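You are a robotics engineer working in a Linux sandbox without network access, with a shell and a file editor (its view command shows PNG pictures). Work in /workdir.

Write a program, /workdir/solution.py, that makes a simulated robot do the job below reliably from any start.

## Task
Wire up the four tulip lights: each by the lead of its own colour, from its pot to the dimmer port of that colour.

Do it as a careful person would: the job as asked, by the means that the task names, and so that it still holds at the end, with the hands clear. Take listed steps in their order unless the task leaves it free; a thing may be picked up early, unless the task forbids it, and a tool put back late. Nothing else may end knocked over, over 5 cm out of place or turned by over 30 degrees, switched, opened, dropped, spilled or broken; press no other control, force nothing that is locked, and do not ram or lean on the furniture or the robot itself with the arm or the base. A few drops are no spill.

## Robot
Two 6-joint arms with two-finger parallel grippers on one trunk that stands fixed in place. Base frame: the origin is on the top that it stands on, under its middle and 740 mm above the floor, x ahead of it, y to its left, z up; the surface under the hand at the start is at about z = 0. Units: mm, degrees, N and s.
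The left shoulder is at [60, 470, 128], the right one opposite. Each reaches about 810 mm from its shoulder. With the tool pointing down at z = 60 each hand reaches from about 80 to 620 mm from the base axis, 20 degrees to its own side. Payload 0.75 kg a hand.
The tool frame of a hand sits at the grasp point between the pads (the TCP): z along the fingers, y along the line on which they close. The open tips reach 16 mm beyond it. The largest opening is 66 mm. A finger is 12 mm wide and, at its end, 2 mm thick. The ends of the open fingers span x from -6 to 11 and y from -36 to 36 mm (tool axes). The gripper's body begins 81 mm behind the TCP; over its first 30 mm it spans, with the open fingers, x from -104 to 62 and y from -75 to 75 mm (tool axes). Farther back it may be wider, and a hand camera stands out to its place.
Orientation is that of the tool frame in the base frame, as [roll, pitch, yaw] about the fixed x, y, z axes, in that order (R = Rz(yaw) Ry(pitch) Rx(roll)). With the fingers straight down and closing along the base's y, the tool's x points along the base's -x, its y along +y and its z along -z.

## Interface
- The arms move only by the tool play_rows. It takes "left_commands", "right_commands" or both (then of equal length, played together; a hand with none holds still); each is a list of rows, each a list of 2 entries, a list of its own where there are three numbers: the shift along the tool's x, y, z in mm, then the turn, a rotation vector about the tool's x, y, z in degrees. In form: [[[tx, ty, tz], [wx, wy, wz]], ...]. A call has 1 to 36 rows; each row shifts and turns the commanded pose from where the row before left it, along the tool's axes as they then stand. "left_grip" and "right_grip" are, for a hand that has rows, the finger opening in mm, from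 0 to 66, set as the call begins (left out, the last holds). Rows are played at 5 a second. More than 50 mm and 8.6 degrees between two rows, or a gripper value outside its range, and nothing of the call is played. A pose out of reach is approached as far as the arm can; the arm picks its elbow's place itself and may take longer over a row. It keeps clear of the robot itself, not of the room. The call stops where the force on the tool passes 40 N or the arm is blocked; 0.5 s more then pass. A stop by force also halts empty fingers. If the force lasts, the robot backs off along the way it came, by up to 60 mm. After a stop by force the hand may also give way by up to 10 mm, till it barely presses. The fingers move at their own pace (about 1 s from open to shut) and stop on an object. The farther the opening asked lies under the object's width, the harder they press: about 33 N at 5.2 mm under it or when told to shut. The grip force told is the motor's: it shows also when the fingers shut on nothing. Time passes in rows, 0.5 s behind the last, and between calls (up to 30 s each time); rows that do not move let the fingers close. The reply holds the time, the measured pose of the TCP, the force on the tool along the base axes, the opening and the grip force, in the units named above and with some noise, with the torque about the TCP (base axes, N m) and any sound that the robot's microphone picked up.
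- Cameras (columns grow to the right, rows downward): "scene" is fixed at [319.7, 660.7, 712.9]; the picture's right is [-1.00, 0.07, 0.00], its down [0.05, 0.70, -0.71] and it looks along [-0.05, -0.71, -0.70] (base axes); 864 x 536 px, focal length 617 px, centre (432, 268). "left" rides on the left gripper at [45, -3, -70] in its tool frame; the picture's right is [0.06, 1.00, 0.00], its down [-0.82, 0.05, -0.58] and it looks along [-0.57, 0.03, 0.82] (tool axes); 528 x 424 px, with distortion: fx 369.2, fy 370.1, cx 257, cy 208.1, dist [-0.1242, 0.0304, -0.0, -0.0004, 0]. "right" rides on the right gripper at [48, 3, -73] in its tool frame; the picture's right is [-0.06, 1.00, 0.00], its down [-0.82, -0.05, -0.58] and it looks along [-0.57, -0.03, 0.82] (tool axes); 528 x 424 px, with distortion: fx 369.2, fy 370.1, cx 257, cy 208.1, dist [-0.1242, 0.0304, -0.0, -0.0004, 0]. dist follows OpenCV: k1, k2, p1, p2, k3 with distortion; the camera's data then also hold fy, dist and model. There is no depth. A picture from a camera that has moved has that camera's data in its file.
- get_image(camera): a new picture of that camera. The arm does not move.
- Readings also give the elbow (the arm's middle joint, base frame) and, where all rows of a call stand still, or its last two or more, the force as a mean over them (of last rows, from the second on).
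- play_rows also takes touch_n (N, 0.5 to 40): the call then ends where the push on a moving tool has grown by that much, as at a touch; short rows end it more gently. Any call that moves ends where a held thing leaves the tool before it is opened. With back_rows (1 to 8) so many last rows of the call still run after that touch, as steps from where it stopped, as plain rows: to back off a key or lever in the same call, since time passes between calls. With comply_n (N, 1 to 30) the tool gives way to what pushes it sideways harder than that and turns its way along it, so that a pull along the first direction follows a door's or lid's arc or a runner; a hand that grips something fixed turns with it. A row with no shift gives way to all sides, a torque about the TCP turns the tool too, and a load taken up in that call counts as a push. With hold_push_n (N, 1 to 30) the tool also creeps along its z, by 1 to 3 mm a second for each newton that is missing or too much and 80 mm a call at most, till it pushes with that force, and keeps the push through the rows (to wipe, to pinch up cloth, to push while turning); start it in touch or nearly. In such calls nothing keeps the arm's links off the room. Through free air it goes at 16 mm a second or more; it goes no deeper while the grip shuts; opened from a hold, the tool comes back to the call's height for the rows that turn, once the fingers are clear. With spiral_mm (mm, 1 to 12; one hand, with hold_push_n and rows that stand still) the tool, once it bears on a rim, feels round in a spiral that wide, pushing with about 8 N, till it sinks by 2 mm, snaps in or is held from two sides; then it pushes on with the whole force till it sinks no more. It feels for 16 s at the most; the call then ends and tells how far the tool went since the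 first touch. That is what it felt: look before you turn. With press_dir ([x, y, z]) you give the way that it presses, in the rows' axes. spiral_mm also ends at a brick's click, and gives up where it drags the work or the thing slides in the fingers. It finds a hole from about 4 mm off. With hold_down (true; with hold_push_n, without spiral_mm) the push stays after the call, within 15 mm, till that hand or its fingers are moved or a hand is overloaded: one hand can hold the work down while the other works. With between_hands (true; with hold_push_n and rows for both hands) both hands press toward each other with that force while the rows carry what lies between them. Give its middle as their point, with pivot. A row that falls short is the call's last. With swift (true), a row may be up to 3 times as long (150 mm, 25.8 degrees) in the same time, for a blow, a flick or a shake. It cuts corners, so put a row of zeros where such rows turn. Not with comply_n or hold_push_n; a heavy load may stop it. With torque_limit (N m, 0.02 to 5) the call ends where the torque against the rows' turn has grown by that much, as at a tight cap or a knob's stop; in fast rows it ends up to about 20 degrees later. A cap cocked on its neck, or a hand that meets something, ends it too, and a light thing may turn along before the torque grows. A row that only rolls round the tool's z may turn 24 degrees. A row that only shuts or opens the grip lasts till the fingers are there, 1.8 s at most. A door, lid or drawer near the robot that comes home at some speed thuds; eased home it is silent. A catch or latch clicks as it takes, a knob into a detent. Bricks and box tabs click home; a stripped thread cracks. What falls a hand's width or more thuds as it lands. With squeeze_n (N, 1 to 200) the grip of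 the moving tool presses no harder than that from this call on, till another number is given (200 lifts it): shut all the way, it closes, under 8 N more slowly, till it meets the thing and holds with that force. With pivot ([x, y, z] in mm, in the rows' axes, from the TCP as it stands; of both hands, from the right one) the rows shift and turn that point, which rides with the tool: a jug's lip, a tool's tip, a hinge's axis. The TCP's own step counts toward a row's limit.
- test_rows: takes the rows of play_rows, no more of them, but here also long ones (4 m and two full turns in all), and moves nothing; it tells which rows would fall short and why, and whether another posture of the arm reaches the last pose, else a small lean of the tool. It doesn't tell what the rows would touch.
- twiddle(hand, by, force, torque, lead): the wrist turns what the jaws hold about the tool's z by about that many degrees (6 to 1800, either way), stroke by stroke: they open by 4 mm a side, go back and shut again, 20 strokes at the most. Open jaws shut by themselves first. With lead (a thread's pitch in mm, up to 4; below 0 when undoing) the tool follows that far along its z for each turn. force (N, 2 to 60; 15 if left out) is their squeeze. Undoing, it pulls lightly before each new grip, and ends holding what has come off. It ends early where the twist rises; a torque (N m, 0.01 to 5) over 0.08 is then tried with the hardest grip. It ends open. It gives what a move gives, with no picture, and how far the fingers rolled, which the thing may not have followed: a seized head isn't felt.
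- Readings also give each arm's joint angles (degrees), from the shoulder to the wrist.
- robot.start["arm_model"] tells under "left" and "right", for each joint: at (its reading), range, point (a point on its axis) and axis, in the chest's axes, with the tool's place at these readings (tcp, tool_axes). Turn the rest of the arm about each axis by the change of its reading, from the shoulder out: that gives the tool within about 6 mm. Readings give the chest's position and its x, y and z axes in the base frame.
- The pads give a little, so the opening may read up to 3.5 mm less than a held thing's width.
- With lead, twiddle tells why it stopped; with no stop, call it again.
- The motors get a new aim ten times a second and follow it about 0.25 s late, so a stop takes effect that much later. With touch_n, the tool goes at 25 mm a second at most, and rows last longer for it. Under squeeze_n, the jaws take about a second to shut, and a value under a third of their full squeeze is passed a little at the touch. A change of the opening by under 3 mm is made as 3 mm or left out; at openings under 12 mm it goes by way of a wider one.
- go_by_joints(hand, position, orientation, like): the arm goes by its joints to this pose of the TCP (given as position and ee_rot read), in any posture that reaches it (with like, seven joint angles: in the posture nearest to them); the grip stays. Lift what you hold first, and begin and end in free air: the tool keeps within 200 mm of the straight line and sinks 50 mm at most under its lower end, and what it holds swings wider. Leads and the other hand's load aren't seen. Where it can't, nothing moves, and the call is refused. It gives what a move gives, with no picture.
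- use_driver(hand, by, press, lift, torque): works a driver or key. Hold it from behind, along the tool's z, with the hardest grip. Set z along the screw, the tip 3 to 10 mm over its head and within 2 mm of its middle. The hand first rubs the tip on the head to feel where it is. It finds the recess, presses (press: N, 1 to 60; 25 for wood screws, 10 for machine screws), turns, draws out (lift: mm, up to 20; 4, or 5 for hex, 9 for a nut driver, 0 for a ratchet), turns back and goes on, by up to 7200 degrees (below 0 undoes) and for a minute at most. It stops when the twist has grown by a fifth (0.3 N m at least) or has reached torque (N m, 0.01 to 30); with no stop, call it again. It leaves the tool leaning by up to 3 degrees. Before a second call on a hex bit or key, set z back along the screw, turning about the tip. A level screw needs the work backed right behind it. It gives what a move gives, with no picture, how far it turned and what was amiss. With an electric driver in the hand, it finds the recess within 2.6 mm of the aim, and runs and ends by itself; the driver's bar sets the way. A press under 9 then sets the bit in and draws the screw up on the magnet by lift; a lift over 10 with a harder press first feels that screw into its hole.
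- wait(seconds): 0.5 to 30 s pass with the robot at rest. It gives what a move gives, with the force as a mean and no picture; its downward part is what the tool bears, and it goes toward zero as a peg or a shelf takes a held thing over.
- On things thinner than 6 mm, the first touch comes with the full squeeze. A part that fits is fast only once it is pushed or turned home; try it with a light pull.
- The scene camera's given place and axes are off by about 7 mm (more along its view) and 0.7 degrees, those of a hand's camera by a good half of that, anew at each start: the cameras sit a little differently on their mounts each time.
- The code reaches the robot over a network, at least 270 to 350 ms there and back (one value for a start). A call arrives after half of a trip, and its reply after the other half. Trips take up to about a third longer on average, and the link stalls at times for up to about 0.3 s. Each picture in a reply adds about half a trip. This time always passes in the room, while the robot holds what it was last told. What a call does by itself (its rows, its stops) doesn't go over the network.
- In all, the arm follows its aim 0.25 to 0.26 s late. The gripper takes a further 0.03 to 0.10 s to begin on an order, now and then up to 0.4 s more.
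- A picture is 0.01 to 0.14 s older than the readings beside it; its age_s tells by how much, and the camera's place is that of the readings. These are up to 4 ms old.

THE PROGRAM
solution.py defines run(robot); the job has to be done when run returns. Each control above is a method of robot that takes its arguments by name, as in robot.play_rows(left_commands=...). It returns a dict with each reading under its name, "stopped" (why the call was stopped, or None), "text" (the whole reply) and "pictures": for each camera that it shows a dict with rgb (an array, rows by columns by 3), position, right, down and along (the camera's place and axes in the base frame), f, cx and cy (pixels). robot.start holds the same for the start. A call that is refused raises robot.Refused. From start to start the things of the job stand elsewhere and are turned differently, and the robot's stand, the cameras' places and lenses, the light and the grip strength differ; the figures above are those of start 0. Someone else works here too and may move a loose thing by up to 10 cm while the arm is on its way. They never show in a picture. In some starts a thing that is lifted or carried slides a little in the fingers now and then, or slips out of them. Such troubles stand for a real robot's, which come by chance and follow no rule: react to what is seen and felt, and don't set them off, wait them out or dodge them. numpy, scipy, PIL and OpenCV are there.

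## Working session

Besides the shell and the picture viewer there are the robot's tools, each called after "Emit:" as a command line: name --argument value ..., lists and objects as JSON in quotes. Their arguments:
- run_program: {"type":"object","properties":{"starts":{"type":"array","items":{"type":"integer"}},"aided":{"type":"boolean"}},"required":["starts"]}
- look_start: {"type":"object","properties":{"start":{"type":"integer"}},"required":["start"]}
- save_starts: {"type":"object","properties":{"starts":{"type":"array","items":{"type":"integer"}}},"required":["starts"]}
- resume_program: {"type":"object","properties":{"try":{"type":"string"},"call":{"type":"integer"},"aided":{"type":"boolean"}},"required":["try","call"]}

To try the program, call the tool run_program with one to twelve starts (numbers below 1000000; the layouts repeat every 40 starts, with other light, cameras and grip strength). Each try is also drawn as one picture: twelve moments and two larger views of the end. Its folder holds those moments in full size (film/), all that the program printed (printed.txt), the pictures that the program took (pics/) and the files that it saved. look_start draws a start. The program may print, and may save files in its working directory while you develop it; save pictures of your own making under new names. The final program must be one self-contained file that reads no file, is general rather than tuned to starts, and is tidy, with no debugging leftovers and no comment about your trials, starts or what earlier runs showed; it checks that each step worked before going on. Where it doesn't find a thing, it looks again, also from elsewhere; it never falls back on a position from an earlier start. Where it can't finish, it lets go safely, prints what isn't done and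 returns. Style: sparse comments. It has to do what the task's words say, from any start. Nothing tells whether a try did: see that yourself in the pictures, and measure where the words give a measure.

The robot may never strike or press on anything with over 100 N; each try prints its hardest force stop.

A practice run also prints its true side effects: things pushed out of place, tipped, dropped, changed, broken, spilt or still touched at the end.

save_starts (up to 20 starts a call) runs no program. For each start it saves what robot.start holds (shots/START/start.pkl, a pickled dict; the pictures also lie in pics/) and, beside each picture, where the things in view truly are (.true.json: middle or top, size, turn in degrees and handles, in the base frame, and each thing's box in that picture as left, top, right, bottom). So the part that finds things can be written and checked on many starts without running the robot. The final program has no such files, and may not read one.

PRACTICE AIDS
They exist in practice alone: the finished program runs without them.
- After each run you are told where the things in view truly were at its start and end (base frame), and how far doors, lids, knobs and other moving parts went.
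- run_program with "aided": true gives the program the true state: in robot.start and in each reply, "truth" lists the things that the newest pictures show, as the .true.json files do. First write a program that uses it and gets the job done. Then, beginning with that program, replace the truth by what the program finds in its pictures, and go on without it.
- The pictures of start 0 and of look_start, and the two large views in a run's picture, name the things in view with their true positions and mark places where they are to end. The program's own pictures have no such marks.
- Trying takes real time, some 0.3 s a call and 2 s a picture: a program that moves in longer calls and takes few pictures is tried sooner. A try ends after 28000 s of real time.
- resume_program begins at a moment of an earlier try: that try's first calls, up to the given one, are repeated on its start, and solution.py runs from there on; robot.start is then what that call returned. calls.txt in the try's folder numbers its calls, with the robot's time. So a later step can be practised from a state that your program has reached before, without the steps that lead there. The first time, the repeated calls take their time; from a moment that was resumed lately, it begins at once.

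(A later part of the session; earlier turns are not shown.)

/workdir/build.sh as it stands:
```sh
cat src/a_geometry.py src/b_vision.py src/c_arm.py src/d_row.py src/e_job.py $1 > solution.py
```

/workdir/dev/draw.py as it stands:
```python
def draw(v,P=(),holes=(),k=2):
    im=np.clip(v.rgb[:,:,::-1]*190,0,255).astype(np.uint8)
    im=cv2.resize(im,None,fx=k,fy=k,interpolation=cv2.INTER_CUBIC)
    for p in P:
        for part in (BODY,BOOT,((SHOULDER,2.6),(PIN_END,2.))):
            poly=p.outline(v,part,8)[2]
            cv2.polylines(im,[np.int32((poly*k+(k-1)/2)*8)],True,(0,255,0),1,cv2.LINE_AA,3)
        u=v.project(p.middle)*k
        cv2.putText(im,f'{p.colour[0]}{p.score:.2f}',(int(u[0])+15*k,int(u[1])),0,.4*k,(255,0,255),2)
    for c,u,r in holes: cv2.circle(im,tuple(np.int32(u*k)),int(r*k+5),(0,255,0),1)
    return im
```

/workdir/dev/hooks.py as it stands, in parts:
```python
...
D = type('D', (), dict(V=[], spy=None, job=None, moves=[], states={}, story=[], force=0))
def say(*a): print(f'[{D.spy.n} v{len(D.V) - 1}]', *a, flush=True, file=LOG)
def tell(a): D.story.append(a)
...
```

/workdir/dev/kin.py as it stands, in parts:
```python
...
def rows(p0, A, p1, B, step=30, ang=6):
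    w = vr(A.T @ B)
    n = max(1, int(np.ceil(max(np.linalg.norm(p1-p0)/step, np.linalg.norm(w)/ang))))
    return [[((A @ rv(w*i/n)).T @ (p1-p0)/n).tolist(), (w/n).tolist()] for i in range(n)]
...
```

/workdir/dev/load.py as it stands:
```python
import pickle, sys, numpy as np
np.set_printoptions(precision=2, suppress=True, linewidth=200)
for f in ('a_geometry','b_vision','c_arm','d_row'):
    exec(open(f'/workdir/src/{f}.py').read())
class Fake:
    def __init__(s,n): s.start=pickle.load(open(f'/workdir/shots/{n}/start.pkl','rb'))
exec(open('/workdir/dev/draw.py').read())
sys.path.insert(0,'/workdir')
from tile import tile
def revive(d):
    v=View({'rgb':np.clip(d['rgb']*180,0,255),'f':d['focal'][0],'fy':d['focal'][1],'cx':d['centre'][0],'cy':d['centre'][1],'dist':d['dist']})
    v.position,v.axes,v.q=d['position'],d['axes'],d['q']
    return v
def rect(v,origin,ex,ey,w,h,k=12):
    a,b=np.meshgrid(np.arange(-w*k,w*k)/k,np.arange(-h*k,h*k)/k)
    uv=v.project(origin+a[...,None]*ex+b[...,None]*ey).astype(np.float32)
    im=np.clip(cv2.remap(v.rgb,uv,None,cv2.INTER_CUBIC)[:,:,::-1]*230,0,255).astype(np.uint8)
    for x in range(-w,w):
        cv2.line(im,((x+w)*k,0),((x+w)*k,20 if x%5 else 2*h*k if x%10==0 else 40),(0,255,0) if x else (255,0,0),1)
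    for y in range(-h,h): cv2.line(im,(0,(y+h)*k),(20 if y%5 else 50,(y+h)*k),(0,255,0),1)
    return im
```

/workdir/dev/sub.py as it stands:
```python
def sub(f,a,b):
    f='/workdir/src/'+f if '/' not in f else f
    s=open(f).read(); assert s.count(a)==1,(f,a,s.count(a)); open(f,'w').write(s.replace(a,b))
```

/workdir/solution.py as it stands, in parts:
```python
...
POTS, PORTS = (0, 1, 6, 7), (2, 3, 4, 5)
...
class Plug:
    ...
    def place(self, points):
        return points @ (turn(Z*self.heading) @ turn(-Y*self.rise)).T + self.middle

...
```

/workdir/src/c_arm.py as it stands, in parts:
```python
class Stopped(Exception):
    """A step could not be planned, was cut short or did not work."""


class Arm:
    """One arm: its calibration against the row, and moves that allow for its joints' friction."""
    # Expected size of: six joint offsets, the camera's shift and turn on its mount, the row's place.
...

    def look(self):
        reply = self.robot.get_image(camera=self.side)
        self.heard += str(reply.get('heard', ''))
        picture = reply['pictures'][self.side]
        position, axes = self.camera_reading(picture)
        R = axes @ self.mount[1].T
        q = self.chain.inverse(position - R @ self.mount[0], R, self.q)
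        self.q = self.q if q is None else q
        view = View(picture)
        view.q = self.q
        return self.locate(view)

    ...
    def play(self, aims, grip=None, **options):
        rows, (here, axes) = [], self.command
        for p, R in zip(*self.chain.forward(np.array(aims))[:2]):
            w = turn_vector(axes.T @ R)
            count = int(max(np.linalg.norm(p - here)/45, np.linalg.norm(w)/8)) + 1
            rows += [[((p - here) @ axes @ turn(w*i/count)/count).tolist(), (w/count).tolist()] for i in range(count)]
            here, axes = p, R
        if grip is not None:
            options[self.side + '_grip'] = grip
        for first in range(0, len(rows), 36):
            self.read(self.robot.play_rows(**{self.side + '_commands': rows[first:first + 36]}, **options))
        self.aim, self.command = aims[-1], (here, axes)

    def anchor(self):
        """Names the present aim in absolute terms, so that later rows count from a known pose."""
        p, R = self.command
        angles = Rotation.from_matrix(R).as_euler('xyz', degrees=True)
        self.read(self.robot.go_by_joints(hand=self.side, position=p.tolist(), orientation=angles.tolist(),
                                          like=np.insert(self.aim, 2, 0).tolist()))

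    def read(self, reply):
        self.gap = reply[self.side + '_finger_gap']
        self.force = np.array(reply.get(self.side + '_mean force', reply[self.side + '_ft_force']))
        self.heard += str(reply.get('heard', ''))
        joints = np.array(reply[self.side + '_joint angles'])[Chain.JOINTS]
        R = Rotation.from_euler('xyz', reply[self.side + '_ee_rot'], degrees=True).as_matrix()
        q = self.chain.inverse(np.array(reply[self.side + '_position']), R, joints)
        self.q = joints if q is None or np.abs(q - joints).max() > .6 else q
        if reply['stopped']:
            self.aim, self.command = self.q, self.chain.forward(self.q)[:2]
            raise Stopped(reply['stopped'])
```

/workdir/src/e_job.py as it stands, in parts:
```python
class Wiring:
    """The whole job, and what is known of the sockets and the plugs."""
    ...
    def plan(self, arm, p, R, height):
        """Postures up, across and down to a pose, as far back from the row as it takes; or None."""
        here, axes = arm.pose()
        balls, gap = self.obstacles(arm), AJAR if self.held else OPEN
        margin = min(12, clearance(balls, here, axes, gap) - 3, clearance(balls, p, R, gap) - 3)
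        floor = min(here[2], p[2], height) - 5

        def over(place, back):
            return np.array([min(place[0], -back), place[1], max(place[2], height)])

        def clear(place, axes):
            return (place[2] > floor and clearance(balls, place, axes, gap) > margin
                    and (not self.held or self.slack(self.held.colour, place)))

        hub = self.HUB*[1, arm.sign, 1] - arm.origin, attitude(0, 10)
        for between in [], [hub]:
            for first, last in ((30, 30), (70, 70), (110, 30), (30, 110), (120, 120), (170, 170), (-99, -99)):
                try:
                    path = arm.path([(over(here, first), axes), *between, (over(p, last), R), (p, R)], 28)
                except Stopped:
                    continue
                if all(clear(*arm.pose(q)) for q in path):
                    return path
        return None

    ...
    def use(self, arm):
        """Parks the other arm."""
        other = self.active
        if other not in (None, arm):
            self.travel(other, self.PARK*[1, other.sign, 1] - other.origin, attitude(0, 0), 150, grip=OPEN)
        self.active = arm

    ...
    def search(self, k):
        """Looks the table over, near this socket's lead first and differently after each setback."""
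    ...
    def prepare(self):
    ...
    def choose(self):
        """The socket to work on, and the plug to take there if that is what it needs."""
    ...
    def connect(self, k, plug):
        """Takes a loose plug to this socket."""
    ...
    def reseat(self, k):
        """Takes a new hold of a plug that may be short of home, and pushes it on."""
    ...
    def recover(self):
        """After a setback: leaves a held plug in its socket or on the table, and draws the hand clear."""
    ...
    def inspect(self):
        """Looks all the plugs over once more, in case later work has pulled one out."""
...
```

```bash
cd /workdir && sed -n 420,600p src/e_job.py; cat dev/hooks.py dev/dry.py
```

```text
                self.travel(arm, *self.held.carried(mouth - X*(PIN_END + 40), 0, lean))
            arm.move(self.held.carried(mouth - X*(PIN_END + 20), 0, lean), step=6)
            view = arm.look()
            hole = find_mouth(view, k, self.colours[k])
            if hole is not None:
                arm.calibrate(view, [(k, hole)])
                mouth = view.meet(hole, 0, 0.)
            if abs(self.feel(arm, view).rise) > 8:
                continue
            arm.approach(*self.held.carried(mouth - X*(PIN_END + 2.5), 0, lean), 15*X, .5)
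            plug = self.feel(arm)
            if np.linalg.norm((plug.along(PIN_END) - mouth)[1:]) < 1.3 and abs(plug.rise) < 2.5:
                return
        raise Stopped('a plug would not line up with its socket')

    def push(self, arm, k):
        """Presses the held plug straight in, ever harder while it won't go; tells whether it snapped home."""
        start, aim, (along, up, give) = arm.pose()[0][0], arm.aim, arm.rates()
        advance = force = lift = 0.
        arm.heard, cut = '', False
        for _ in range(36):
            snapped = 'snap' in arm.heard
            goal = aim + along*(advance + 1.5) + up*lift
            cut = arm.press([goal + give*min(force, 18)]*2*cut + [goal + give*force]*3)
            moved = arm.pose()[0][0] - start - advance
            advance += max(moved, 0)
            if advance > 6:
                self.filled.add(k)
            if snapped and moved < .4:
                break
            if 'snap' in arm.heard:
                force = min(force, 20)
            elif moved < 1:
                force += 3 + force//18
                if force < 12:
                    continue
                plug = self.feel(arm)
                lift += np.clip(.5*plug.rise, -1.5, 1.5)
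                on_rim = force > 15 and plug.middle[0] < SEATED - 7.5
                if on_rim or force > 56 or plug.middle[0] > SEATED - .4 or arm.pose()[0][0] > -4:
                    break
        arm.relax()
        return 'snap' in arm.heard

    def finish(self, arm, k):
        """Pushes the lined-up plug home, lets go and sees how far in it is."""
        snapped = self.push(arm, k)
        if not snapped and self.feel(arm).middle[0] < SEATED - 7:
            self.filled.discard(k)
            raise Stopped('a plug did not find its hole')
        self.filled.add(k)
        self.let_go(arm)
        plug = self.sight_seated(arm.look(), k)
        if plug is None or plug.middle[0] < SEATED - (1.2 if snapped else .7):
            raise Stopped(f'a {self.colours[k]} plug is not home')
        self.home.add(k)

    def connect(self, k, plug):
        """Takes a loose plug to this socket."""
        try:
            arm, held, _ = self.way(plug, k, self.arms)
        except Stopped:
            self.forget(plug)
            raise
        plug = self.examine(arm, plug, held.tilt)
        chosen, held, laid = self.way(plug, k, [arm] if self.route(plug, k, [arm])[1] else self.arms)
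        if chosen is not arm:
            arm, plug = chosen, self.examine(chosen, plug, held.tilt)
        self.pick(arm, plug, held)
        if laid:
            return self.lay(arm, laid)
        self.line_up(arm, k)
        self.finish(arm, k)

    def reseat(self, k):
        """Takes a new hold of a plug that may be short of home, and pushes it on."""
        held = grasp(self.colours[k], 30, -3)
        ways = [(arm, *self.best_lean(arm, k, held)) for arm in self.nearer(SOCKETS[k])]
        ways = [way for way in ways if way[1] < np.inf] or ways
        arm, _, lean = ways[self.setbacks[k]//3 % len(ways)]
        view = self.look_at(arm, self.seated(k).middle, 150 + 20*(self.setbacks[k] % 3), 30)
        if view:
            self.sight_holes(arm, view, 4)
        plug = view and self.sight_seated(view, k)
        if not plug:
            raise Stopped(f'no {self.colours[k]} plug is seen in its socket')
        if plug.middle[0] > SEATED - .7:
            return self.home.add(k)
        p, R = held.carried(plug.middle, 0, lean)
        arm.move((p - 30*R[:, 2] - 12*X, R), step=12, grip=AJAR)
        arm.approach(p, R, 12*X, .5)
        self.take(arm, plug)
        self.finish(arm, k)

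    def recover(self):
        """After a setback: leaves a held plug in its socket or on the table, and draws the hand clear."""
        arm = self.active
        with suppress(Stopped):
            if self.held and arm.gap > 9:
                self.put_back(arm)
        with suppress(Stopped):
            if arm.gap < AJAR - 4:
                self.let_go(arm)

    def put_back(self, arm):
        p, R = arm.pose()
        plug = self.held.placed(p, R)
        if plug.middle[2] < 15 or plug.middle[0] > SEATED - 7:
            return
        if plug.middle[0] > -45:
            arm.move((p - 25*X, R), step=6)
        level = grasp(plug.colour, np.clip(self.held.tilt, -35, 40), 0)
        for place in self.free_places(plug, plug.middle*[1, 1, 0])[:40]:
            laid = Plug(plug.colour, place, plug.heading)
            if self.pick_strain(arm, laid, level) < 8:
                return self.lay(arm, laid)

    def inspect(self):
        """Looks all the plugs over once more, in case later work has pulled one out."""
        for group in (0, 1), (2, 3), (4, 5), (6, 7):
            place = SOCKETS[list(group)].mean(0) + SEATED*X
            for arm in self.nearer(place):
                view = self.look_at(arm, place, 220, 30)
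                if view:
                    for k in group:
                        plug = self.sight_seated(view, k)
                        if plug is None or plug.middle[0] < SEATED - 2.5:
                            self.home.discard(k)
                    break

    def work(self):
        self.prepare()
        inspections = 0
        for _ in range(self.ATTEMPTS):
            k, plug = self.choose()
            try:
                if plug:
                    self.connect(k, plug)
                elif k in self.filled:
                    self.reseat(k)
                else:
                    self.search(k)
            except Stopped:
                self.setbacks[k] += 1
                self.recover()
            if len(self.home) == 8 and inspections < 2:
                inspections += 1
                self.inspect()
            if len(self.home) == 8:
                break
        self.use(None)


def run(robot):
    Wiring(robot).work()


import pickle, os, sys, traceback, time, copy
np.set_printoptions(precision=2, suppress=True, linewidth=220)
exec(open('/workdir/dev/draw.py').read())
LOG = sys.stdout if os.getcwd().endswith('workdir') else open('log.txt', 'w')
class Spy:
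    def __init__(s, robot): s.r = robot; s.start = robot.start; s.Refused = robot.Refused; s.n = 0; s.log = []; s.truth = None; s.t = 0; s.grip = 0
    def __getattr__(s, name):
        def f(**k):
            r = getattr(s.r, name)(**k); s.n += 1
            s.log.append((name, k, {a: b for a, b in r.items() if a != 'pictures'}))
            s.truth = r.get('truth'); s.t = r.get('time_s', s.t); s.grip = max(s.grip, r.get('left_grasp_force', 0), r.get('right_grasp_force', 0))
            for l in r.get('text', '').split('\n'):
                if not l.startswith(('left_', 'right_', 'chest', 'time_s', 'stops so', 'left joints', 'right joints')) and name != 'get_image': print('   >>', s.n, l[:110], file=LOG)
            return r
        return f
D = type('D', (), dict(V=[], spy=None, job=None, moves=[], states={}, story=[], force=0))
def say(*a): print(f'[{D.spy.n} v{len(D.V) - 1}]', *a, flush=True, file=LOG)
def tell(a): D.story.append(a)
def truth(colour, near):
    T = [t for t in (D.spy.truth or []) if t['name'] == colour + ' plug']
    if not T: return ''
    t = min(T, key=lambda t: np.linalg.norm(np.array(t['centre']) - near))
    return f"T{(np.array(t['centre']) - near).round(1)} h{t.get('yaw') + 90:.0f} r{t.get('tilt') - 90}"
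def show(p, arm=None):
    if p is None: return 'None'
    return f'{p.colour} {p.middle.round(1)} h{p.heading:.1f} r{p.rise:.1f} s{p.score:.2f} ' + (truth(p.colour, p.middle + arm.origin) if arm else '')
def wrap_method(cls, name, after=None, before=None):
    old = getattr(cls, name)
    def new(self, *a, **k):
        if before: before(self, *a, **k)
        try: r = old(self, *a, **k)
        except Stopped as e:
            if name in ('connect', 'reseat', 'recover', 'prepare', 'inspect'): say(name, 'STOPPED', e); tell(f'!{D.spy.n}:{str(e)[:60]}')
            raise
        if after: after(r, self, *a, **k)
        return r
    setattr(cls, name, new)
def _look(v, arm):
    v.number = len(D.V); v.found = []; v.tag = sys._getframe(2).f_code.co_name
    if v.tag in ('look_at', 'feel'): v.tag += '_' + sys._getframe(3).f_code.co_name
    D.V.append(dict(side=arm.side, view=v, gap=arm.gap, call=D.spy.n, truth=D.spy.truth, arm=arm, pose=arm.pose(), held=D.job.held and tuple(D.job.held)))
    if len(D.V) > 8: flush(D.V[-9])
def flush(d):
    v = d.pop('view', None)
    if v is None: return
    cv2.imwrite(f'v{v.number:03d}_{v.tag}.jpg', draw(v, v.found, getattr(v, 'holes', ())), [1, 80])
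    arm = d.pop('arm')
    d.update(jpg=cv2.imencode('.png', np.clip(v.rgb*160, 0, 255).astype(np.uint8)[::8, ::8])[1], tag=v.tag, origin=arm.origin.copy(), found=[p.__dict__ for p in v.found], **{k: getattr(v, k) for k in ('position', 'axes', 'q', 'focal', 'centre', 'dist')})
wrap_method(Arm, 'look', _look)
_fit_holes = find_holes
def find_holes(view):
    view.holes = _fit_holes(view); return view.holes
_match_holes = match_holes
def match_holes(view, holes, within):
    m = _match_holes(view, holes, within)
    if m: say('  holes', ' '.join(f'{k}:{(view.project(SOCKETS[k]) - uv).round(1)}' for k, (_, uv) in m.items()))
    return m
_find_mouth = find_mouth
def find_mouth(view, k, colour):
    uv = _find_mouth(view, k, colour)
    say('  mouth', k, None if uv is None else (view.meet(uv, 0, 0.) - SOCKETS[k])[1:])
    if uv is None: tell('nomouth')
    else: view.holes = [(colour, uv, 8)]
    return uv
_find_held = find_held
def find_held(view, expected, axes):
    p = _find_held(view, expected, axes); view.found = [p]; arm = D.job.active
    h = p.seen_from(*arm.pose())
    say('  held', h.middle.round(1), f'{h.tilt:.1f} gap {arm.gap} |', show(p, arm)); return p
def _plugs(found, job, arm, view):
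    view.found = found; say('  plugs', ' | '.join(f'{p.colour[0]}{p.middle[:2].round()}{p.heading:.0f} {p.score:.2f}' for p in found))
def snapshot(job):
    keep = {k: v for k, v in job.__dict__.items() if k not in ('robot', 'arms', 'active', 'row')}
    keep['seen'] = [p.__dict__ for p in job.seen]; keep['held'] = job.held and tuple(job.held)
    arms = [{k: v for k, v in a.__dict__.items() if k not in ('robot', 'chain', 'fingers')} for a in job.arms]
    D.states[D.spy.n] = copy.deepcopy((keep, arms, job.active and job.arms.index(job.active)))
def restore(robot, run, call):
    """The job as it was at this call of that run."""
    V, log, moves, fingers, states = pickle.load(open(f'/workdir/runs/{run}/views.pkl', 'rb'))
    robot.start = pickle.load(open(f'/workdir/runs/{run}/start.pkl', 'rb'))
    job = Wiring(robot); keep, arms, active = states[call]
    job.__dict__.update(keep); job.seen = [Plug(**p) for p in keep['seen']]; job.held = keep['held'] and Held(*keep['held'])
    for a, d, f in zip(job.arms, arms, fingers): a.__dict__.update(d); a.fingers = f
    job.active = None if active is None else job.arms[active]
    return job
wrap_method(Wiring, 'sight_plugs', _plugs)
wrap_method(Wiring, 'get_bearings', lambda r, j, arm: say('bearings', arm.side, arm.errors, arm.tip, arm.finger_end))
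wrap_method(Wiring, 'prepare', lambda r, j: say('colours', ''.join(j.colours[k][0] for k in range(8)), j.votes.max(1)))
wrap_method(Wiring, 'examine', lambda r, j, arm, *a: say('examined', show(r, arm)))
def _job(name):
    def f(j, k, plug=None):
        snapshot(j); under = plug and sum(j.hindrance(j.ends(c), plug) for c in COLOURS)
        say('===', name, k, show(plug), under); tell(f'| {name[0]}{k}' + (f' under{under:.0f}' if under and under > 3 else ''))
    return f
wrap_method(Wiring, 'connect', before=_job('connect'))
wrap_method(Wiring, 'reseat', before=_job('reseat'))
wrap_method(Wiring, 'recover', before=lambda j: (snapshot(j), say('recover')))
wrap_method(Wiring, 'inspect', before=lambda j: (snapshot(j), say('=== inspect'), tell('| inspect')))
wrap_method(Wiring, 'search', before=lambda j, k: (say('search'), tell('search')))
wrap_method(Wiring, 'lay', before=lambda j, arm, laid: (say('lay', show(laid)), tell('lay')))
wrap_method(Wiring, 'pick', before=lambda j, arm, plug, held: (say('pick', arm.side, held), tell(arm.side[0].upper() + (f'{held.tilt}' if held.tilt != 30 else ''))))
def _lean(r, j, *a):
    if sys._getframe(2).f_code.co_name == 'line_up' and r[1]: say('lean', r); tell(f'lean{r[1]}')
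wrap_method(Wiring, 'best_lean', _lean)
def _pushed(r, j, arm, k): say('pushed', r); tell(f'F{D.force:.0f}' + '' if r else f'F{D.force:.0f}nosnap'); D.force = 0
wrap_method(Wiring, 'push', _pushed, before=lambda j, *a: snapshot(j))
def _seated(r, j, view, k):
    if r: view.found = view.found + [r]
    say('seated', k, show(r, j.active))
    if r is None or abs(r.middle[0] - SEATED) > .8: tell(f'x{k}:{r and round(r.middle[0], 1)}')
wrap_method(Wiring, 'sight_seated', _seated)
wrap_method(Arm, 'approach', lambda r, arm, *a: say(f'  approach {r:.2f}'))
def _press(r, arm, aims):
    f = sys._getframe(2).f_locals; D.force = max(D.force, f['force'])
    say(f"  push adv {f['advance']:.1f} F {f['force']} lift {f['lift']:.1f} at", arm.pose()[0].round(1), arm.force.round(), 'CUT'*r)
wrap_method(Arm, 'press', _press)
wrap_method(Arm, 'play', lambda r, arm, aims, **k: D.moves.append((arm.side, sys._getframe(2).f_code.co_name, D.spy.n, np.array(aims), arm.q.copy(), arm.force, arm.rising.copy())))
_init = Wiring.__init__
def _new(self, robot): _init(self, robot); D.job = self
Wiring.__init__ = _new
_run = run
def run(robot):
    D.spy = Spy(robot); t0 = time.time()
    if 'arm_model' in robot.start: pickle.dump(robot.start, open('start.pkl', 'wb'))
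    try: _run(D.spy)
    except Exception: traceback.print_exc(file=LOG); print('CRASH', traceback.format_exc()[-300:])
    finally:
        for d in D.V: flush(d)
        pickle.dump((D.V, D.spy.log, D.moves, [a.fingers for a in D.job.arms], D.states), open('views.pkl', 'wb'))
        end = f'home {len(D.job.home)} grip {D.spy.grip} row {D.job.arms[0].origin.round()} real {time.time() - t0:.0f}s ' + ' '.join(D.story)
        say('END', end); print(end)
import sys,time
exec(open('/workdir/dev/load.py').read()); exec(open('/workdir/src/e_job.py').read())
lay=pickle.load(open('tmp/lay.pkl','rb')); O=pickle.load(open('tmp/origins.pkl','rb'))
try: O.update(pickle.load(open('tmp/true_origins.pkl','rb')))
except Exception: pass
COL={0: 'red', 1: 'white', 2: 'yellow', 3: 'red', 4: 'blue', 5: 'white', 6: 'yellow', 7: 'blue'}
class DArm(Arm):
    def play(s,aims,grip=None,**k):
        s.q=s.aim=aims[-1]; s.rows=getattr(s,'rows',0)+len(aims)
        if grip is not None: s.gap=max(grip,12.5)
    def follow(s,path,**k): s.play(path,**k)
    def look(s): return True
    def anchor(s): pass
class Dry(Wiring):
    def __init__(s,n,plugs):
        super().__init__(Fake(n)); s.arms=DArm(s.robot,'left'),DArm(s.robot,'right'); s.o=O[n]; s.seen=plugs; s.story=[]
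    def prepare(s):
        s.colours=COL
        for a in s.arms: a.move((s.PARK*[1,a.sign,1],attitude(0,0)))
        for a in s.arms:
            s.use(a); g=a.sign
            a.move((s.HUB*[1,g,1],attitude(0,0))); a.move((np.array([215,-20,200]),attitude(0,5))); a.errors[12:]=s.o
            for i,(t,d,tilt,h) in enumerate((((-90, g*70, 0), 300, 0, -g*5), ((0, g*40, 45), 200, 30, 0), ((20, g*200, 100), 330, 30, 0),((-90, g*260, 0), 300, 0, -g*12), ((0, g*200, 45), 200, 28, g*8))):
                if not s.look_at(a,np.array(t,float),d,tilt,h): s.story.append(f'noview{a.side[0]}{i}')
    def examine(s,arm,plug,tilt):
        if not s.look_at(arm,plug.middle,150,tilt,plug.heading): raise Stopped('no close view')
        return plug
    def search(s,k): raise Stopped('lost')
    def feel(s,arm,view=None): return s.held.placed(*arm.pose())
    def finish(s,arm,k):
        arm.move(s.held.carried(s.seated(k).middle,0,s.best_lean(arm,k,s.held)[1])); s.filled.add(k); s.let_go(arm); s.home.add(k)
    def sight_seated(s,view,k): return s.seated(k)
    def lay(s,arm,laid): s.story.append('lay'); super().lay(arm,laid)
    def connect(s,k,plug):
        under=sum(s.hindrance(s.ends(c), plug) for c in COLOURS)
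        if under>8: s.story.append(f'under{k}:{under:.0f}')
        m=[p for p in s.lying(plug.colour) if p is not plug]
        if m and k in PORTS: s.story.append(f'P{k}')
        if m and (m[0].middle[1]-plug.middle[1])*(SOCKETS[k,1]-SOCKETS[s.partner(k),1])>0: s.story.append(f'X{k}')
        try: super().connect(k,plug)
        except Stopped as e:
            if str(e)!='lost': s.story.append(f'{k}:{e}')
            raise
find_mouth=lambda *a: None
rng=np.random.default_rng(int(sys.argv[2]) if len(sys.argv)>2 else 0)
for n in range(40):
    t=time.time()
    P=[Plug(c,np.array([x,y,7])-O[n],h,score=1) for c,x,y,h in lay[n]]
    for p in P:
        p.middle[0]=min(p.middle[0],-24)
        if sys.argv[1]=='wild' and rng.random()<.4:
            p.middle[:2]+=rng.uniform(-70,70,2); p.middle[0]=np.clip(p.middle[0],-230,-35); p.heading=rng.uniform(-180,180)
    job=Dry(n,P); keep=[f'{p.colour[0]}{p.middle[:2].round()}{p.heading:.0f}' for p in P]
    try: job.work()
    except Stopped as e: job.story.append(f'CRASH {e}')
    if len(job.home)<8 or [x for x in job.story if x!='lay']: print(n,O[n][:2],len(job.home),f'{time.time()-t:.0f}s',job.story, [k for k in keep if any(k[0]==COL[j][0] for j in set(range(8))-job.home)])
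```

```bash
cd /workdir && cat src/b_vision.py
```

```text
class View:
    """A hand camera's picture, balanced so that the table is white, and the camera's pose."""

    def __init__(self, picture):
        self.focal = np.array([picture['f'], picture.get('fy', picture['f'])])
        self.centre = np.array([picture['cx'], picture['cy']])
        self.dist = np.array(picture.get('dist', np.zeros(5)), float)
        self.position, self.axes = np.zeros(3), np.eye(3)
        rgb = picture['rgb'].astype(np.float32)
        few = cv2.GaussianBlur(rgb, (0, 0), 2)[::4, ::4].reshape(-1, 3)
        top = few.max(1)
        pale = np.ptp(few, axis=1) <= max(.25, np.percentile(np.ptp(few, axis=1)/(top + 1), 10))*(top + 1)
        pale &= top >= np.percentile(top[pale], 80)
        self.rgb = cv2.GaussianBlur(rgb/np.maximum(np.median(few[pale], axis=0), 1), (0, 0), .7)
        hue, sat, self.value = cv2.split(cv2.cvtColor(self.rgb, cv2.COLOR_RGB2HSV))
        chroma = sat*self.value
        self.masks = {
            'red': ((hue > 335) | (hue < 6)) & (sat > .4) & (chroma > .12),
            'yellow': (hue > 36) & (hue < 68) & (sat > .4) & (chroma > .15),
            'blue': (hue > 203) & (hue < 248) & (sat > .34) & (chroma > .11),
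            'white': (sat < .22) & (self.value > .48),
            'clay': (hue > 8) & (hue < 32) & (sat > .36) & (chroma > .09),
            'dark': (self.value < .36) & (chroma < .12)}

    def channel(self, colour):
        """A picture that is high on things of this colour."""
        r, g, b = cv2.split(self.rgb)
        return {'red': r - g, 'clay': r - b, 'yellow': (r + g)/2 - b, 'blue': b - r,
                'white': np.minimum(r, b), 'dark': -self.value}[colour]

    def pixels(self, local):
        a = local[..., :2]/np.maximum(local[..., 2:], 1)
        r2 = np.minimum((a*a).sum(-1, keepdims=True), 2)
        return a*(1 + self.dist[0]*r2 + self.dist[1]*r2*r2)*self.focal + self.centre

    def project(self, points):
        return self.pixels((points - self.position) @ self.axes)

    def local_ray(self, uv):
        seen = a = (np.asarray(uv, float) - self.centre)/self.focal
        for _ in range(8):
            r2 = (a*a).sum(-1, keepdims=True)
            a = seen/(1 + self.dist[0]*r2 + self.dist[1]*r2*r2)
        return np.concatenate([a, np.ones(a.shape[:-1] + (1,))], -1)

    def meet(self, uv, axis, level):
        """Where a pixel's ray crosses the plane on which that coordinate has this level."""
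        ray = self.axes @ self.local_ray(uv)
        return self.position + ray*(level - self.position[axis])/ray[axis]


def sample(image, uv, outside=0.):
    uv = np.asarray(uv, np.float32)
    flat = uv.reshape(-1, uv.shape[-2], 2) if uv.ndim > 1 else uv.reshape(1, 1, 2)
    values = cv2.remap(np.asarray(image, np.float32), flat, None, cv2.INTER_LINEAR, borderValue=outside)
    return values.reshape(uv.shape[:-1])


def find_edges(image, uv, normals, reach):
    """How far along each normal the image falls most steeply, and how steeply."""
    steps = np.arange(-reach - 1.5, reach + 1.6, .5)
    profile = sample(image, uv[:, None] + normals[:, None]*steps[:, None], np.nan)
    fall = np.nan_to_num(profile[:, :-4] - profile[:, 4:])
    steps = steps[2:-2]
    best = (fall*(1 - .4*(steps/reach)**2))[:, 1:-1].argmax(1) + 1
    a, b, c = (fall[np.arange(len(uv)), best + k] for k in (-1, 0, 1))
    return steps[best] + .5*np.clip((c - a)/np.maximum(2*(2*b - a - c), 1e-6), -1, 1), b


def find_holes(view):
    """Empty sockets as (colour around the hole, pixel, radius in pixels)."""
    holes = []
    for colour in COLOURS + ('clay',):
        contours, tree = cv2.findContours(view.masks[colour].astype(np.uint8), cv2.RETR_CCOMP,
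                                          cv2.CHAIN_APPROX_NONE)
        for contour, (_, _, _, parent) in zip(contours, tree[0] if contours else []):
            if parent < 0 or len(contour) < 10:
                continue
            centre, size, angle = cv2.fitEllipse(contour)
            area, around = cv2.contourArea(contour), cv2.contourArea(contours[parent])
            if not .4*max(size) < min(size) < 60 or abs(area/(np.prod(size)*np.pi/4) - 1) > .2:
                continue
            if colour != 'clay' and around > 40*area or around < 3*area:
                continue
            hole = hole_centre(view, colour, np.array(centre), np.array(size)/2 + 1, angle)
            if hole is not None:
                holes.append(hole)
    return holes


def hole_centre(view, colour, centre, radii, angle):
    span = int(1.6*radii.max() + 1)
    grid = np.stack(np.meshgrid(*[np.arange(-span, span + 1)]*2), -1) + centre.round()
    away = np.linalg.norm((grid - centre) @ turn(Z*angle)[:2, :2]/radii, axis=-1)
    tone = sample(view.channel(colour), grid, np.nan)
    if np.isnan(tone).any() or sample(view.value, centre) > .55:
        return None
    rim, core = np.median(tone[(away > 1.15) & (away < 1.6)]), np.median(tone[away < .6])
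    if rim - core < .05:
        return None
    weight = np.clip(((rim - tone)/(rim - core) - .15)/.7, 0, 1)*(away < 1.25)
    middle = (grid*weight[..., None]).sum((0, 1))/weight.sum()
    return colour, middle, np.sqrt(weight.sum()/np.pi*radii.max()/radii.min())


def find_mouth(view, k, colour):
    """The pixel of one socket's hole, sought where it is expected; None if it is not open to view."""
    angles = np.linspace(0, 2*np.pi, 16, endpoint=False)
    rim = view.project(SOCKETS[k] + HOLE_RADIUS*np.c_[0*angles, np.cos(angles), np.sin(angles)])
    centre, size, angle = cv2.fitEllipse(rim.astype(np.float32))
    for _ in range(4):
        hole = hole_centre(view, colour if k in PORTS else 'clay', np.array(centre), np.array(size)/2, angle)
        if hole is None:
            return None
        centre = hole[1]
    return centre if .6 < 2*hole[2]/max(size) < 1.1 else None


class Plug:
    """A plug's pose: the middle of its body and the way that its pin points."""

    def __init__(self, colour, middle, heading, rise=0., score=0.):
        self.colour, self.middle, self.heading, self.rise = colour, np.array(middle, float), wrap(heading), rise
        self.score = score

    @property
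    def axis(self):
        return direction(self.heading, self.rise)

    def along(self, distance):
        return self.middle + self.axis*distance

    def changed(self, change):
        """Shifted along, across and up, then turned and raised."""
        return Plug(self.colour, self.middle + turn(Z*self.heading) @ change[:3],
                    self.heading + change[3], self.rise + change[4], self.score)

    def seen_from(self, p, R):
        axis = self.axis @ R
        return Held(self.colour, (self.middle - p) @ R, np.degrees(np.arctan2(axis[2], -axis[0])))

    def place(self, points):
        return points @ (turn(Z*self.heading) @ turn(-Y*self.rise)).T + self.middle

    def outline(self, view, part, count):
        """Points of the plug on a part's silhouette, outward normals in the picture, the silhouette."""
        angles = np.linspace(0, 2*np.pi, 48, endpoint=False)
        ring = np.c_[0*angles, np.cos(angles), np.sin(angles)]
        points = np.vstack([X*at + ring*radius for at, radius in part])
        uv = view.project(self.place(points)).astype(np.float32)
        order = cv2.convexHull(uv, returnPoints=False)[:, 0]
        order = np.r_[order, order[0]]
        sides = np.diff(uv[order], axis=0)
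        length = np.r_[0, np.cumsum(np.linalg.norm(sides, axis=1))]
        at = (np.arange(count) + .5)/count*length[-1]
        normals = unit(sides[np.searchsorted(length, at) - 1] @ [[0, -1.], [1, 0]])
        return np.stack([np.interp(at, length, c) for c in points[order].T], 1), normals, uv[order]


class Held(NamedTuple):
    """A plug in the fingers: its middle along the tool's axes, and the tool's tilt at which it lies level."""
    colour: str
    middle: np.ndarray
    tilt: float

    def placed(self, p, R):
        axis = R @ turn(Y*self.tilt) @ -X
        return Plug(self.colour, p + R @ self.middle, np.degrees(np.arctan2(axis[1], axis[0])),
                    np.degrees(np.arcsin(axis[2])))

    def carried(self, middle, heading=0., lean=0.):
        """The pose of the fingers' ends that holds the plug level with its middle there."""
        R = attitude(heading, self.tilt, lean)
        return middle - R @ self.middle, R


def grasp(colour, tilt, forward):
    """A plug as held by fingers that end this far forward of its middle and halfway below it."""
    return Held(colour, np.array([-forward, 0, LYING/2]) @ attitude(0, tilt), tilt)


def inside(polygon, uv, margin=0.):
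    return np.array([cv2.pointPolygonTest(polygon, (float(u), float(v)), True) > -margin for u, v in uv])


def plug_edges(view, plug, hidden, reach):
    """For each visible outline point: the point, its normal, the edge found, a weight, its part."""
    parts = [plug.outline(view, BODY, 72), plug.outline(view, BOOT, 36)]
    boot_in_front = (view.position - plug.along(-SHOULDER)) @ plug.axis < 0
    found = []
    for k, (points, normals, _) in enumerate(parts):
        uv = view.project(plug.place(points))
        keep = sample(hidden, uv, 1.) < .5
        if k == (0 if boot_in_front else 1):
            keep &= ~inside(parts[1 - k][2], uv, 2)
        offset, strength = find_edges(view.channel('dark' if k else plug.colour), uv, normals, reach)
        weight = np.clip(strength/(.04 if plug.colour == 'white' and not k else .08) - .3, 0, 1)
        found.append([a[keep] for a in (points, normals, uv + normals*offset[:, None], weight, np.full(len(uv), k))])
    return [np.concatenate(a) for a in zip(*found)]


def fit_plug(view, guess, spread, hidden, reach=3.):
    """Fits a plug's outline to the picture; spread is how far each of its five measures may be off."""
    scale = view.focal[0]/np.linalg.norm(guess.middle - view.position)
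    change = np.zeros(5)
    for mm in (reach, reach, .6*reach, 1., .7):
        points, normals, edges, weight, part = plug_edges(view, guess.changed(change), hidden, max(2., mm*scale))
        if len(points) < 30:
            return guess.changed(change*0)

        def miss(c):
            return ((view.project(guess.changed(c).place(points)) - edges)*normals).sum(1)

        for _ in range(3):
            error = miss(change)
            J = np.stack([(miss(change + d*.05) - error)/.05 for d in np.eye(5)], 1)
            w = .3*weight/(1 + (error/max(.7, .25*mm*scale))**2)
            prior = 1/np.square(spread)
            change = change - np.linalg.solve(J.T @ (J*w[:, None]) + np.diag(prior), J.T @ (w*error) + prior*change)
    plug = guess.changed(change)
    good = weight*(np.abs(miss(change)) < max(1., .4*scale))
    agree = [good[part == k].sum()/max((part == k).sum(), least) for k, least in ((0, 40), (1, 16))]
    line = np.linspace(0, 1, 8)[:, None]
    body = sample(view.masks[plug.colour], view.project(plug.along(-8 + 18*line) + 4*Z)).mean()
    boot = sample(view.masks['dark'], view.project(plug.along(-22 + 4*line) + Z)).mean()
    plug.score = float(np.sqrt(agree[0]*agree[1])*min(1, body + .35)*min(1, boot + .35))
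    return plug


def strip(view, boots, along, across):
    """Pixels of strips fixed to a lying plug, for each place of its boot and each tenth degree of heading."""
    a, b = np.meshgrid(np.arange(along[0], along[1] + .1, 2.) - BOOT_MIDDLE, across)
    points = np.c_[a.ravel(), b.ravel(), 0*a.ravel()] @ np.swapaxes(turn(HEADINGS[:, None]*Z), 1, 2)
    return view.project(boots[:, None, None] + points)


def find_boots(view, dark):
    """Small dark spots on the table."""
    reach = 1.7*view.position[2]
    xs = np.arange(max(view.position[0] - reach, -460), min(view.position[0] + reach + 60, 10))
    x, y = np.meshgrid(xs, view.position[1] + np.arange(-reach, reach), indexing='ij')
    if len(xs) < 20:
        return np.zeros((0, 3))
    table = np.dstack([x, y, np.full(x.shape, 7.)])
    seen = sample(dark, view.project(table))
    spot = cv2.GaussianBlur(seen, (0, 0), 2.2) - cv2.GaussianBlur(seen, (0, 0), 8)
    peaks = (spot > .22) & (spot >= cv2.dilate(spot, np.ones((7, 7))))
    return table[peaks][np.argsort(-spot[peaks])[:60]]


def find_plugs(view, hidden):
    """The plugs that lie on the table in this view."""
    boots = find_boots(view, view.masks['dark'] & ~hidden)
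    if not len(boots):
        return []
    boots = (boots[:, None] + [[0, 0, 0], [2, 0, 0], [-2, 0, 0], [0, 2, 0], [0, -2, 0]]).reshape(-1, 3)
    body = strip(view, boots, (-11, 11), (-5, -2, 2, 5))
    flanks = strip(view, boots, (-9, 9), (-11, 11))
    dark = view.masks['dark'] & ~hidden
    boot = (sample(dark, strip(view, boots, (-24, -17), (-2, 0, 2))).mean(-1)
            - sample(dark, strip(view, boots, (-26, -18), (-9, 9))).mean(-1))
    fits = []
    for colour in COLOURS:
        filled = sample(view.masks[colour] & ~hidden, body).mean(-1)
        if colour == 'white':
            bright = view.channel(colour)
            lift = np.median(sample(bright, body), -1) - np.median(sample(bright, flanks), -1)
            filled = filled**2*np.clip(.45 + 2.5*lift, 0, 1)
        else:
            filled -= .7*sample(view.masks[colour], flanks).mean(-1)
        score = np.maximum(filled, 0)*boot
        for _ in range(10 if colour == 'white' else 4):
            i, k = np.unravel_index(score.argmax(), score.shape)
            if score[i, k] < .2:
                break
            score[np.ix_(np.linalg.norm(boots - boots[i], axis=1) < 6, np.abs(wrap(HEADINGS - HEADINGS[k])) < 45)] = 0
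            guess = Plug(colour, boots[i] - BOOT_MIDDLE*direction(HEADINGS[k]), HEADINGS[k])
            fits.append(fit_plug(view, guess, (5, 5, .6, 12, 2), hidden))
    plugs = []
    for plug in sorted(fits, key=lambda p: -p.score - .2*(p.colour != 'white')):
        if plug.score > .4 and not any(overlap(plug, other) for other in plugs):
            plugs.append(plug)
    return plugs


def find_held(view, expected, axes):
    """Fits the plug between the fingers, also where it has slid or tipped in them."""
    clear = np.zeros(view.value.shape, bool)
    best = fit_plug(view, expected, (3, 3, 3, 3, 8), clear)
    if best.score < .65:
        for along, down, tip in itertools.product((-7, 0, 7), (0, 4), (-24, -12, 0, 12, 24)):
            guess = expected.changed(np.array([along, 0, 0, 0, tip]))
            guess.middle += down*axes[:, 2]
            best = max(best, fit_plug(view, guess, (4, 3, 3, 3, 10), clear), key=lambda p: p.score)
    return fit_plug(view, best, (3, 3, 3, 3, 8), clear, 1.)


def overlap(a, b):
    line = np.array([[-21.], [-10], [0], [10], [19]])
    return np.linalg.norm(a.along(line)[:, None, :2] - b.along(line)[:, :2], axis=-1).min() < 6.5


def find_finger_end(view, brightest, gap, to_camera):
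    """The middle between the fingers' ends in the camera's frame, or None."""
    back = np.linspace(3, 30, 12)
    edge = np.r_[np.c_[np.linspace(-3.5, 3.5, 8), np.zeros(8)], np.c_[-FINGER_HALF_WIDTH - .165*back, -back]]
    outward = np.r_[np.tile([0, 1.], (8, 1)), np.tile([-1., 0], (12, 1))]
    points = np.vstack([np.insert(edge, 1, y, axis=1) for y in (-gap/2, gap/2)]) @ to_camera
    outward = np.tile(np.insert(outward, 1, 0, axis=1), (2, 1)) @ to_camera
    corners = np.array([[FINGER_HALF_WIDTH, y, 0] for y in (-gap/2, gap/2)]) @ to_camera
    labels, _ = ndimage.label(ndimage.binary_opening(brightest < .5, iterations=2))
    tips = []
    for half in np.array_split(np.arange(labels.shape[1]), 2):
        low = labels[-60:, half]
        if not low.any():
            return None
        v, u = np.nonzero(labels[:, half] == np.bincount(low[low > 0]).argmax())
        inner = np.abs(half[u] - view.centre[0]) < .8*view.centre[0]
        tips.append([half[u[inner][v[inner] == v[inner].min()]].mean(), v[inner].min()])
    end = least_squares(lambda e: (view.pixels(corners + e) - tips).ravel(), [0, -15, 100.]).x
    for reach in (6, 3, 2):
        uv = view.pixels(points + end)
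        along = view.pixels(points + end + np.cross(outward, to_camera[1])) - uv
        normals = unit(along @ [[0, 1.], [-1, 0]])
        normals *= np.sign(((view.pixels(points + end + outward) - uv)*normals).sum(1))[:, None]
        offset, strength = find_edges(-brightest, uv, normals, reach)
        edges = uv + normals*offset[:, None]
        fit = least_squares(lambda e: ((view.pixels(points + e) - edges)*normals).sum(1)*(strength > .08),
                            end, loss='soft_l1', f_scale=.5)
        end = fit.x
    return end if np.mean((np.abs(fit.fun) < 1) & (strength > .08)) > .7 else None
```

```bash
cd /workdir && time python3 dev/dry.py plain; ls runs | tail -20
```

```text
0 [472.  -5.] 8 2s ['P3'] []
2 [405. -46.] 8 2s ['X7', 'P5'] []
4 [398.  32.] 8 2s ['P4'] []
5 [405. -32.] 8 2s ['P2', 'P5'] []
6 [470. -60.] 8 2s ['under6:16'] []
7 [432. -23.] 8 2s ['X1', 'P3'] []
8 [403. -37.] 8 2s ['X1'] []
10 [465. -41.] 8 2s ['X6'] []
11 [463. -30.] 8 1s ['P5', 'P2'] []
12 [352.  27.] 8 2s ['P3'] []
14 [344. -79.] 8 2s ['X7'] []
15 [485.  -3.] 8 2s ['X6'] []
16 [403. -26.] 8 2s ['P2', 'P5'] []
18 [ 341. -117.] 8 2s ['P5', 'P3'] []
20 [391.  22.] 8 2s ['P4'] []
21 [363.  26.] 8 2s ['P5'] []
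22 [463. -59.] 8 2s ['P4'] []
23 [400.   0.] 8 2s ['P5'] []
25 [406. -45.] 8 2s ['P2'] []
26 [374.  11.] 8 2s ['P4'] []
27 [ 319. -140.] 8 2s ['P3', 'under4:24'] []
29 [359. -14.] 6 2s ['7:there is no clear way'] ['b[ -95. -234.]7', 'b[ -86. -305.]7']
31 [450.  10.] 8 2s ['X7'] []
34 [387. -68.] 8 2s ['P4'] []
35 [447.  47.] 8 2s ['P5', 'P4'] []
36 [404. -29.] 8 2s ['P2', 'P4'] []
37 [407. -59.] 8 2s ['P5', 'X7'] []
39 [391. -83.] 8 2s ['X6', 'P5', 'P4'] []
002_start1
004_start0
005_start0
005_start3
005_start30
006_start1
007_start1
008_start1
009_start1
010_start1
011_start1
012_start1
013_start1
014_start1
015_start1
016_start1
real	1m14.188s
user	1m13.812s
sys	0m0.222s
```

```bash
cd /workdir && cat dev/sub.py && cat > tmp/a.py <<'EOF'
exec(open('/workdir/dev/sub.py').read())
E='src/e_job.py'; C='src/c_arm.py'
sub(E,'''        def over(place, back):
            return np.array([min(place[0], -back), place[1], max(place[2], height)])
''','''        def over(place, back, height):
            return np.array([min(place[0], -back), place[1], max(place[2], height)])
''')
sub(E,'''        for between in [], [hub]:
            for first, last in ((30, 30), (70, 70), (110, 30), (30, 110), (120, 120), (170, 170), (-99, -99)):
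                try:
                    path = arm.path([(over(here, first), axes), *between, (over(p, last), R), (p, R)], 28)
''','''        for z, between in itertools.product((height, floor), ([], [hub])):
            for first, last in ((30, 30), (70, 70), (110, 30), (30, 110), (120, 120), (170, 170), (-99, -99)):
                try:
                    path = arm.path([(over(here, first, z), axes), *between, (over(p, last, z), R), (p, R)], 28)
''')
sub(C,'''    """A step could not be planned, was cut short or did not work."""
''','''    """A step could not be planned, was cut short or did not work."""


TROUBLE = (Stopped, ValueError, ArithmeticError, cv2.error)
''')
sub(C,'''    def look(self):
        reply = self.robot.get_image(camera=self.side)
        self.heard += str(reply.get('heard', ''))
        picture = reply['pictures'][self.side]
''','''    def call(self, control, **arguments):
        try:
            reply = control(**arguments)
        except self.robot.Refused as refusal:
            raise Stopped(refusal) from None
        self.heard += str(reply.get('heard', ''))
        return reply

    def look(self):
        picture = self.call(self.robot.get_image, camera=self.side)['pictures'][self.side]
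''')
sub(C,'''            self.read(self.robot.play_rows(**{self.side + '_commands': rows[first:first + 36]}, **options))
''','''            options[self.side + '_commands'] = rows[first:first + 36]
            self.read(self.call(self.robot.play_rows, **options))
''')
sub(C,'''        self.read(self.robot.go_by_joints(hand=self.side, position=p.tolist(), orientation=angles.tolist(),
                                          like=np.insert(self.aim, 2, 0).tolist()))
''','''        self.read(self.call(self.robot.go_by_joints, hand=self.side, position=p.tolist(),
                            orientation=angles.tolist(), like=np.insert(self.aim, 2, 0).tolist()))
''')
sub(C,'''        self.heard += str(reply.get('heard', ''))
        joints =''','''        joints =''')
s=open(E).read()
s=s[:s.index('    def work(self):')]+'''    def attempt(self):
        k, plug = self.choose()
        try:
            if plug:
                self.connect(k, plug)
            elif k in self.filled:
                self.reseat(k)
            else:
                self.search(k)
        except TROUBLE:
            self.setbacks[k] += 1
            self.recover()

    def work(self):
        self.prepare()
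        inspections = 0
        for _ in range(self.ATTEMPTS):
            self.attempt()
            if len(self.home) == 8 and inspections < 3:
                inspections += 1
                with suppress(*TROUBLE):
                    self.inspect()
            if len(self.home) == 8:
                return

    def report(self):
        for k in sorted(set(range(8)) - self.home):
            name = self.colours.get(k, f'number {k + 1}')
            print(f"Not done: no plug is known to be home in the {name} {'pot' if k in POTS else 'port'}.")


def run(robot):
    job = Wiring(robot)
    try:
        job.work()
    except TROUBLE as trouble:
        print(f'Given up: {trouble}.')
        job.recover()
    with suppress(*TROUBLE):
        job.use(None)
    job.report()
'''
s=s.replace('''        with suppress(Stopped):
            if self.held and''','''        with suppress(*TROUBLE):
            if self.held and''').replace('''        with suppress(Stopped):
            if arm.gap <''','''        with suppress(*TROUBLE):
            if arm and arm.gap <''')
open(E,'w').write(s)
sub('dev/hooks.py','''            if name in ('connect', 'reseat', 'recover', 'prepare', 'inspect'): say(name, 'STOPPED', e); tell(f'!{D.spy.n}:{str(e)[:60]}')
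            raise
''','''            if name in ('connect', 'reseat', 'recover', 'prepare', 'inspect', 'search'): say(name, 'STOPPED', e); tell(f'!{D.spy.n}:{str(e)[:60]}')
            raise
        except Exception as e:
            if name in ('connect', 'reseat', 'recover', 'prepare', 'inspect', 'search'): say(name, 'ERROR', traceback.format_exc()); tell(f'!!ERROR{D.spy.n}:{str(e)[:60]}')
            raise
''')
EOF
python3 tmp/a.py && sed -i 's/^for n in range(40):/for n in (map(int,sys.argv[3:]) if len(sys.argv)>3 else range(40)):/' dev/dry.py && python3 dev/dry.py plain 0 29 34 && sh build.sh dev/hooks.py && python3 -m pyflakes solution.py 2>&1 | head
```

```text
def sub(f,a,b):
    f='/workdir/src/'+f if '/' not in f else f
    s=open(f).read(); assert s.count(a)==1,(f,a,s.count(a)); open(f,'w').write(s.replace(a,b))
34 [387. -68.] 8 2s ['P4'] []
python3.13: No module named pyflakes
```

Emit:
run_program --starts '[1]' --aided true

```text
start 1: the program ran to its end; ended at 715 s after 429 calls; force stops 2, the hardest at 66 N; side effects: none; picture: runs/017_start1/film.png
truly, at the start (base frame, mm): red lead middle [196.0, 272.0, 3.0]; red plug middle [308.0, 297.0, 7.0], turned -95.0 degrees; red plug middle [301.0, 225.0, 7.0], turned -95.0 degrees; white lead middle [249.0, 95.0, 3.0]; white plug middle [362.0, 115.0, 7.0], turned -98.0 degrees; white plug middle [351.0, 44.0, 7.0], turned -98.0 degrees; yellow lead middle [227.0, -104.0, 3.0]; yellow plug middle [320.0, -38.0, 7.0], turned -73.0 degrees; yellow plug middle [341.0, -107.0, 7.0], turned -73.0 degrees; blue lead middle [205.0, -231.0, 3.0]; blue plug middle [309.0, -184.0, 7.0], turned -84.0 degrees; blue plug middle [317.0, -255.0, 7.0], turned -84.0 degrees
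truly, at the end (base frame, mm): red lead middle [290.0, 165.0, 21.0]; red plug middle [386.0, 280.0, 45.0], turned -90.0 degrees; red plug middle [386.0, 51.0, 45.0], turned -90.0 degrees; white lead middle [289.0, 79.0, 19.0]; white plug middle [386.0, 185.0, 45.0], turned -90.0 degrees; white plug middle [386.0, -33.0, 45.0], turned -90.0 degrees; yellow lead middle [289.0, -18.0, 20.0]; yellow plug middle [386.0, 93.0, 45.0], turned -90.0 degrees; yellow plug middle [386.0, -125.0, 45.0], turned -90.0 degrees; blue lead middle [290.0, -106.0, 21.0]; blue plug middle [386.0, 9.0, 45.0], turned -90.0 degrees; blue plug middle [386.0, -220.0, 45.0], turned -90.0 degrees
home 8 grip 33.8 row [401.  31.  -2.] real 745s | c1 L F22 | c6 R F22 | c2 L F15 | c5 L F53 nomouth x5:None !193:a white plug is not home | r5 x5:None !196:no white plug is seen in its socket | c0 L !207:stopped in row 7 (left hand): the force on the tool passed i search | c7 R F22nosnap | c4 R F12 | c3 L F15 | c0 L F18 search | c5 R !379:a white plug has shifted in the fingers lay | c5 R F22 | inspect
```

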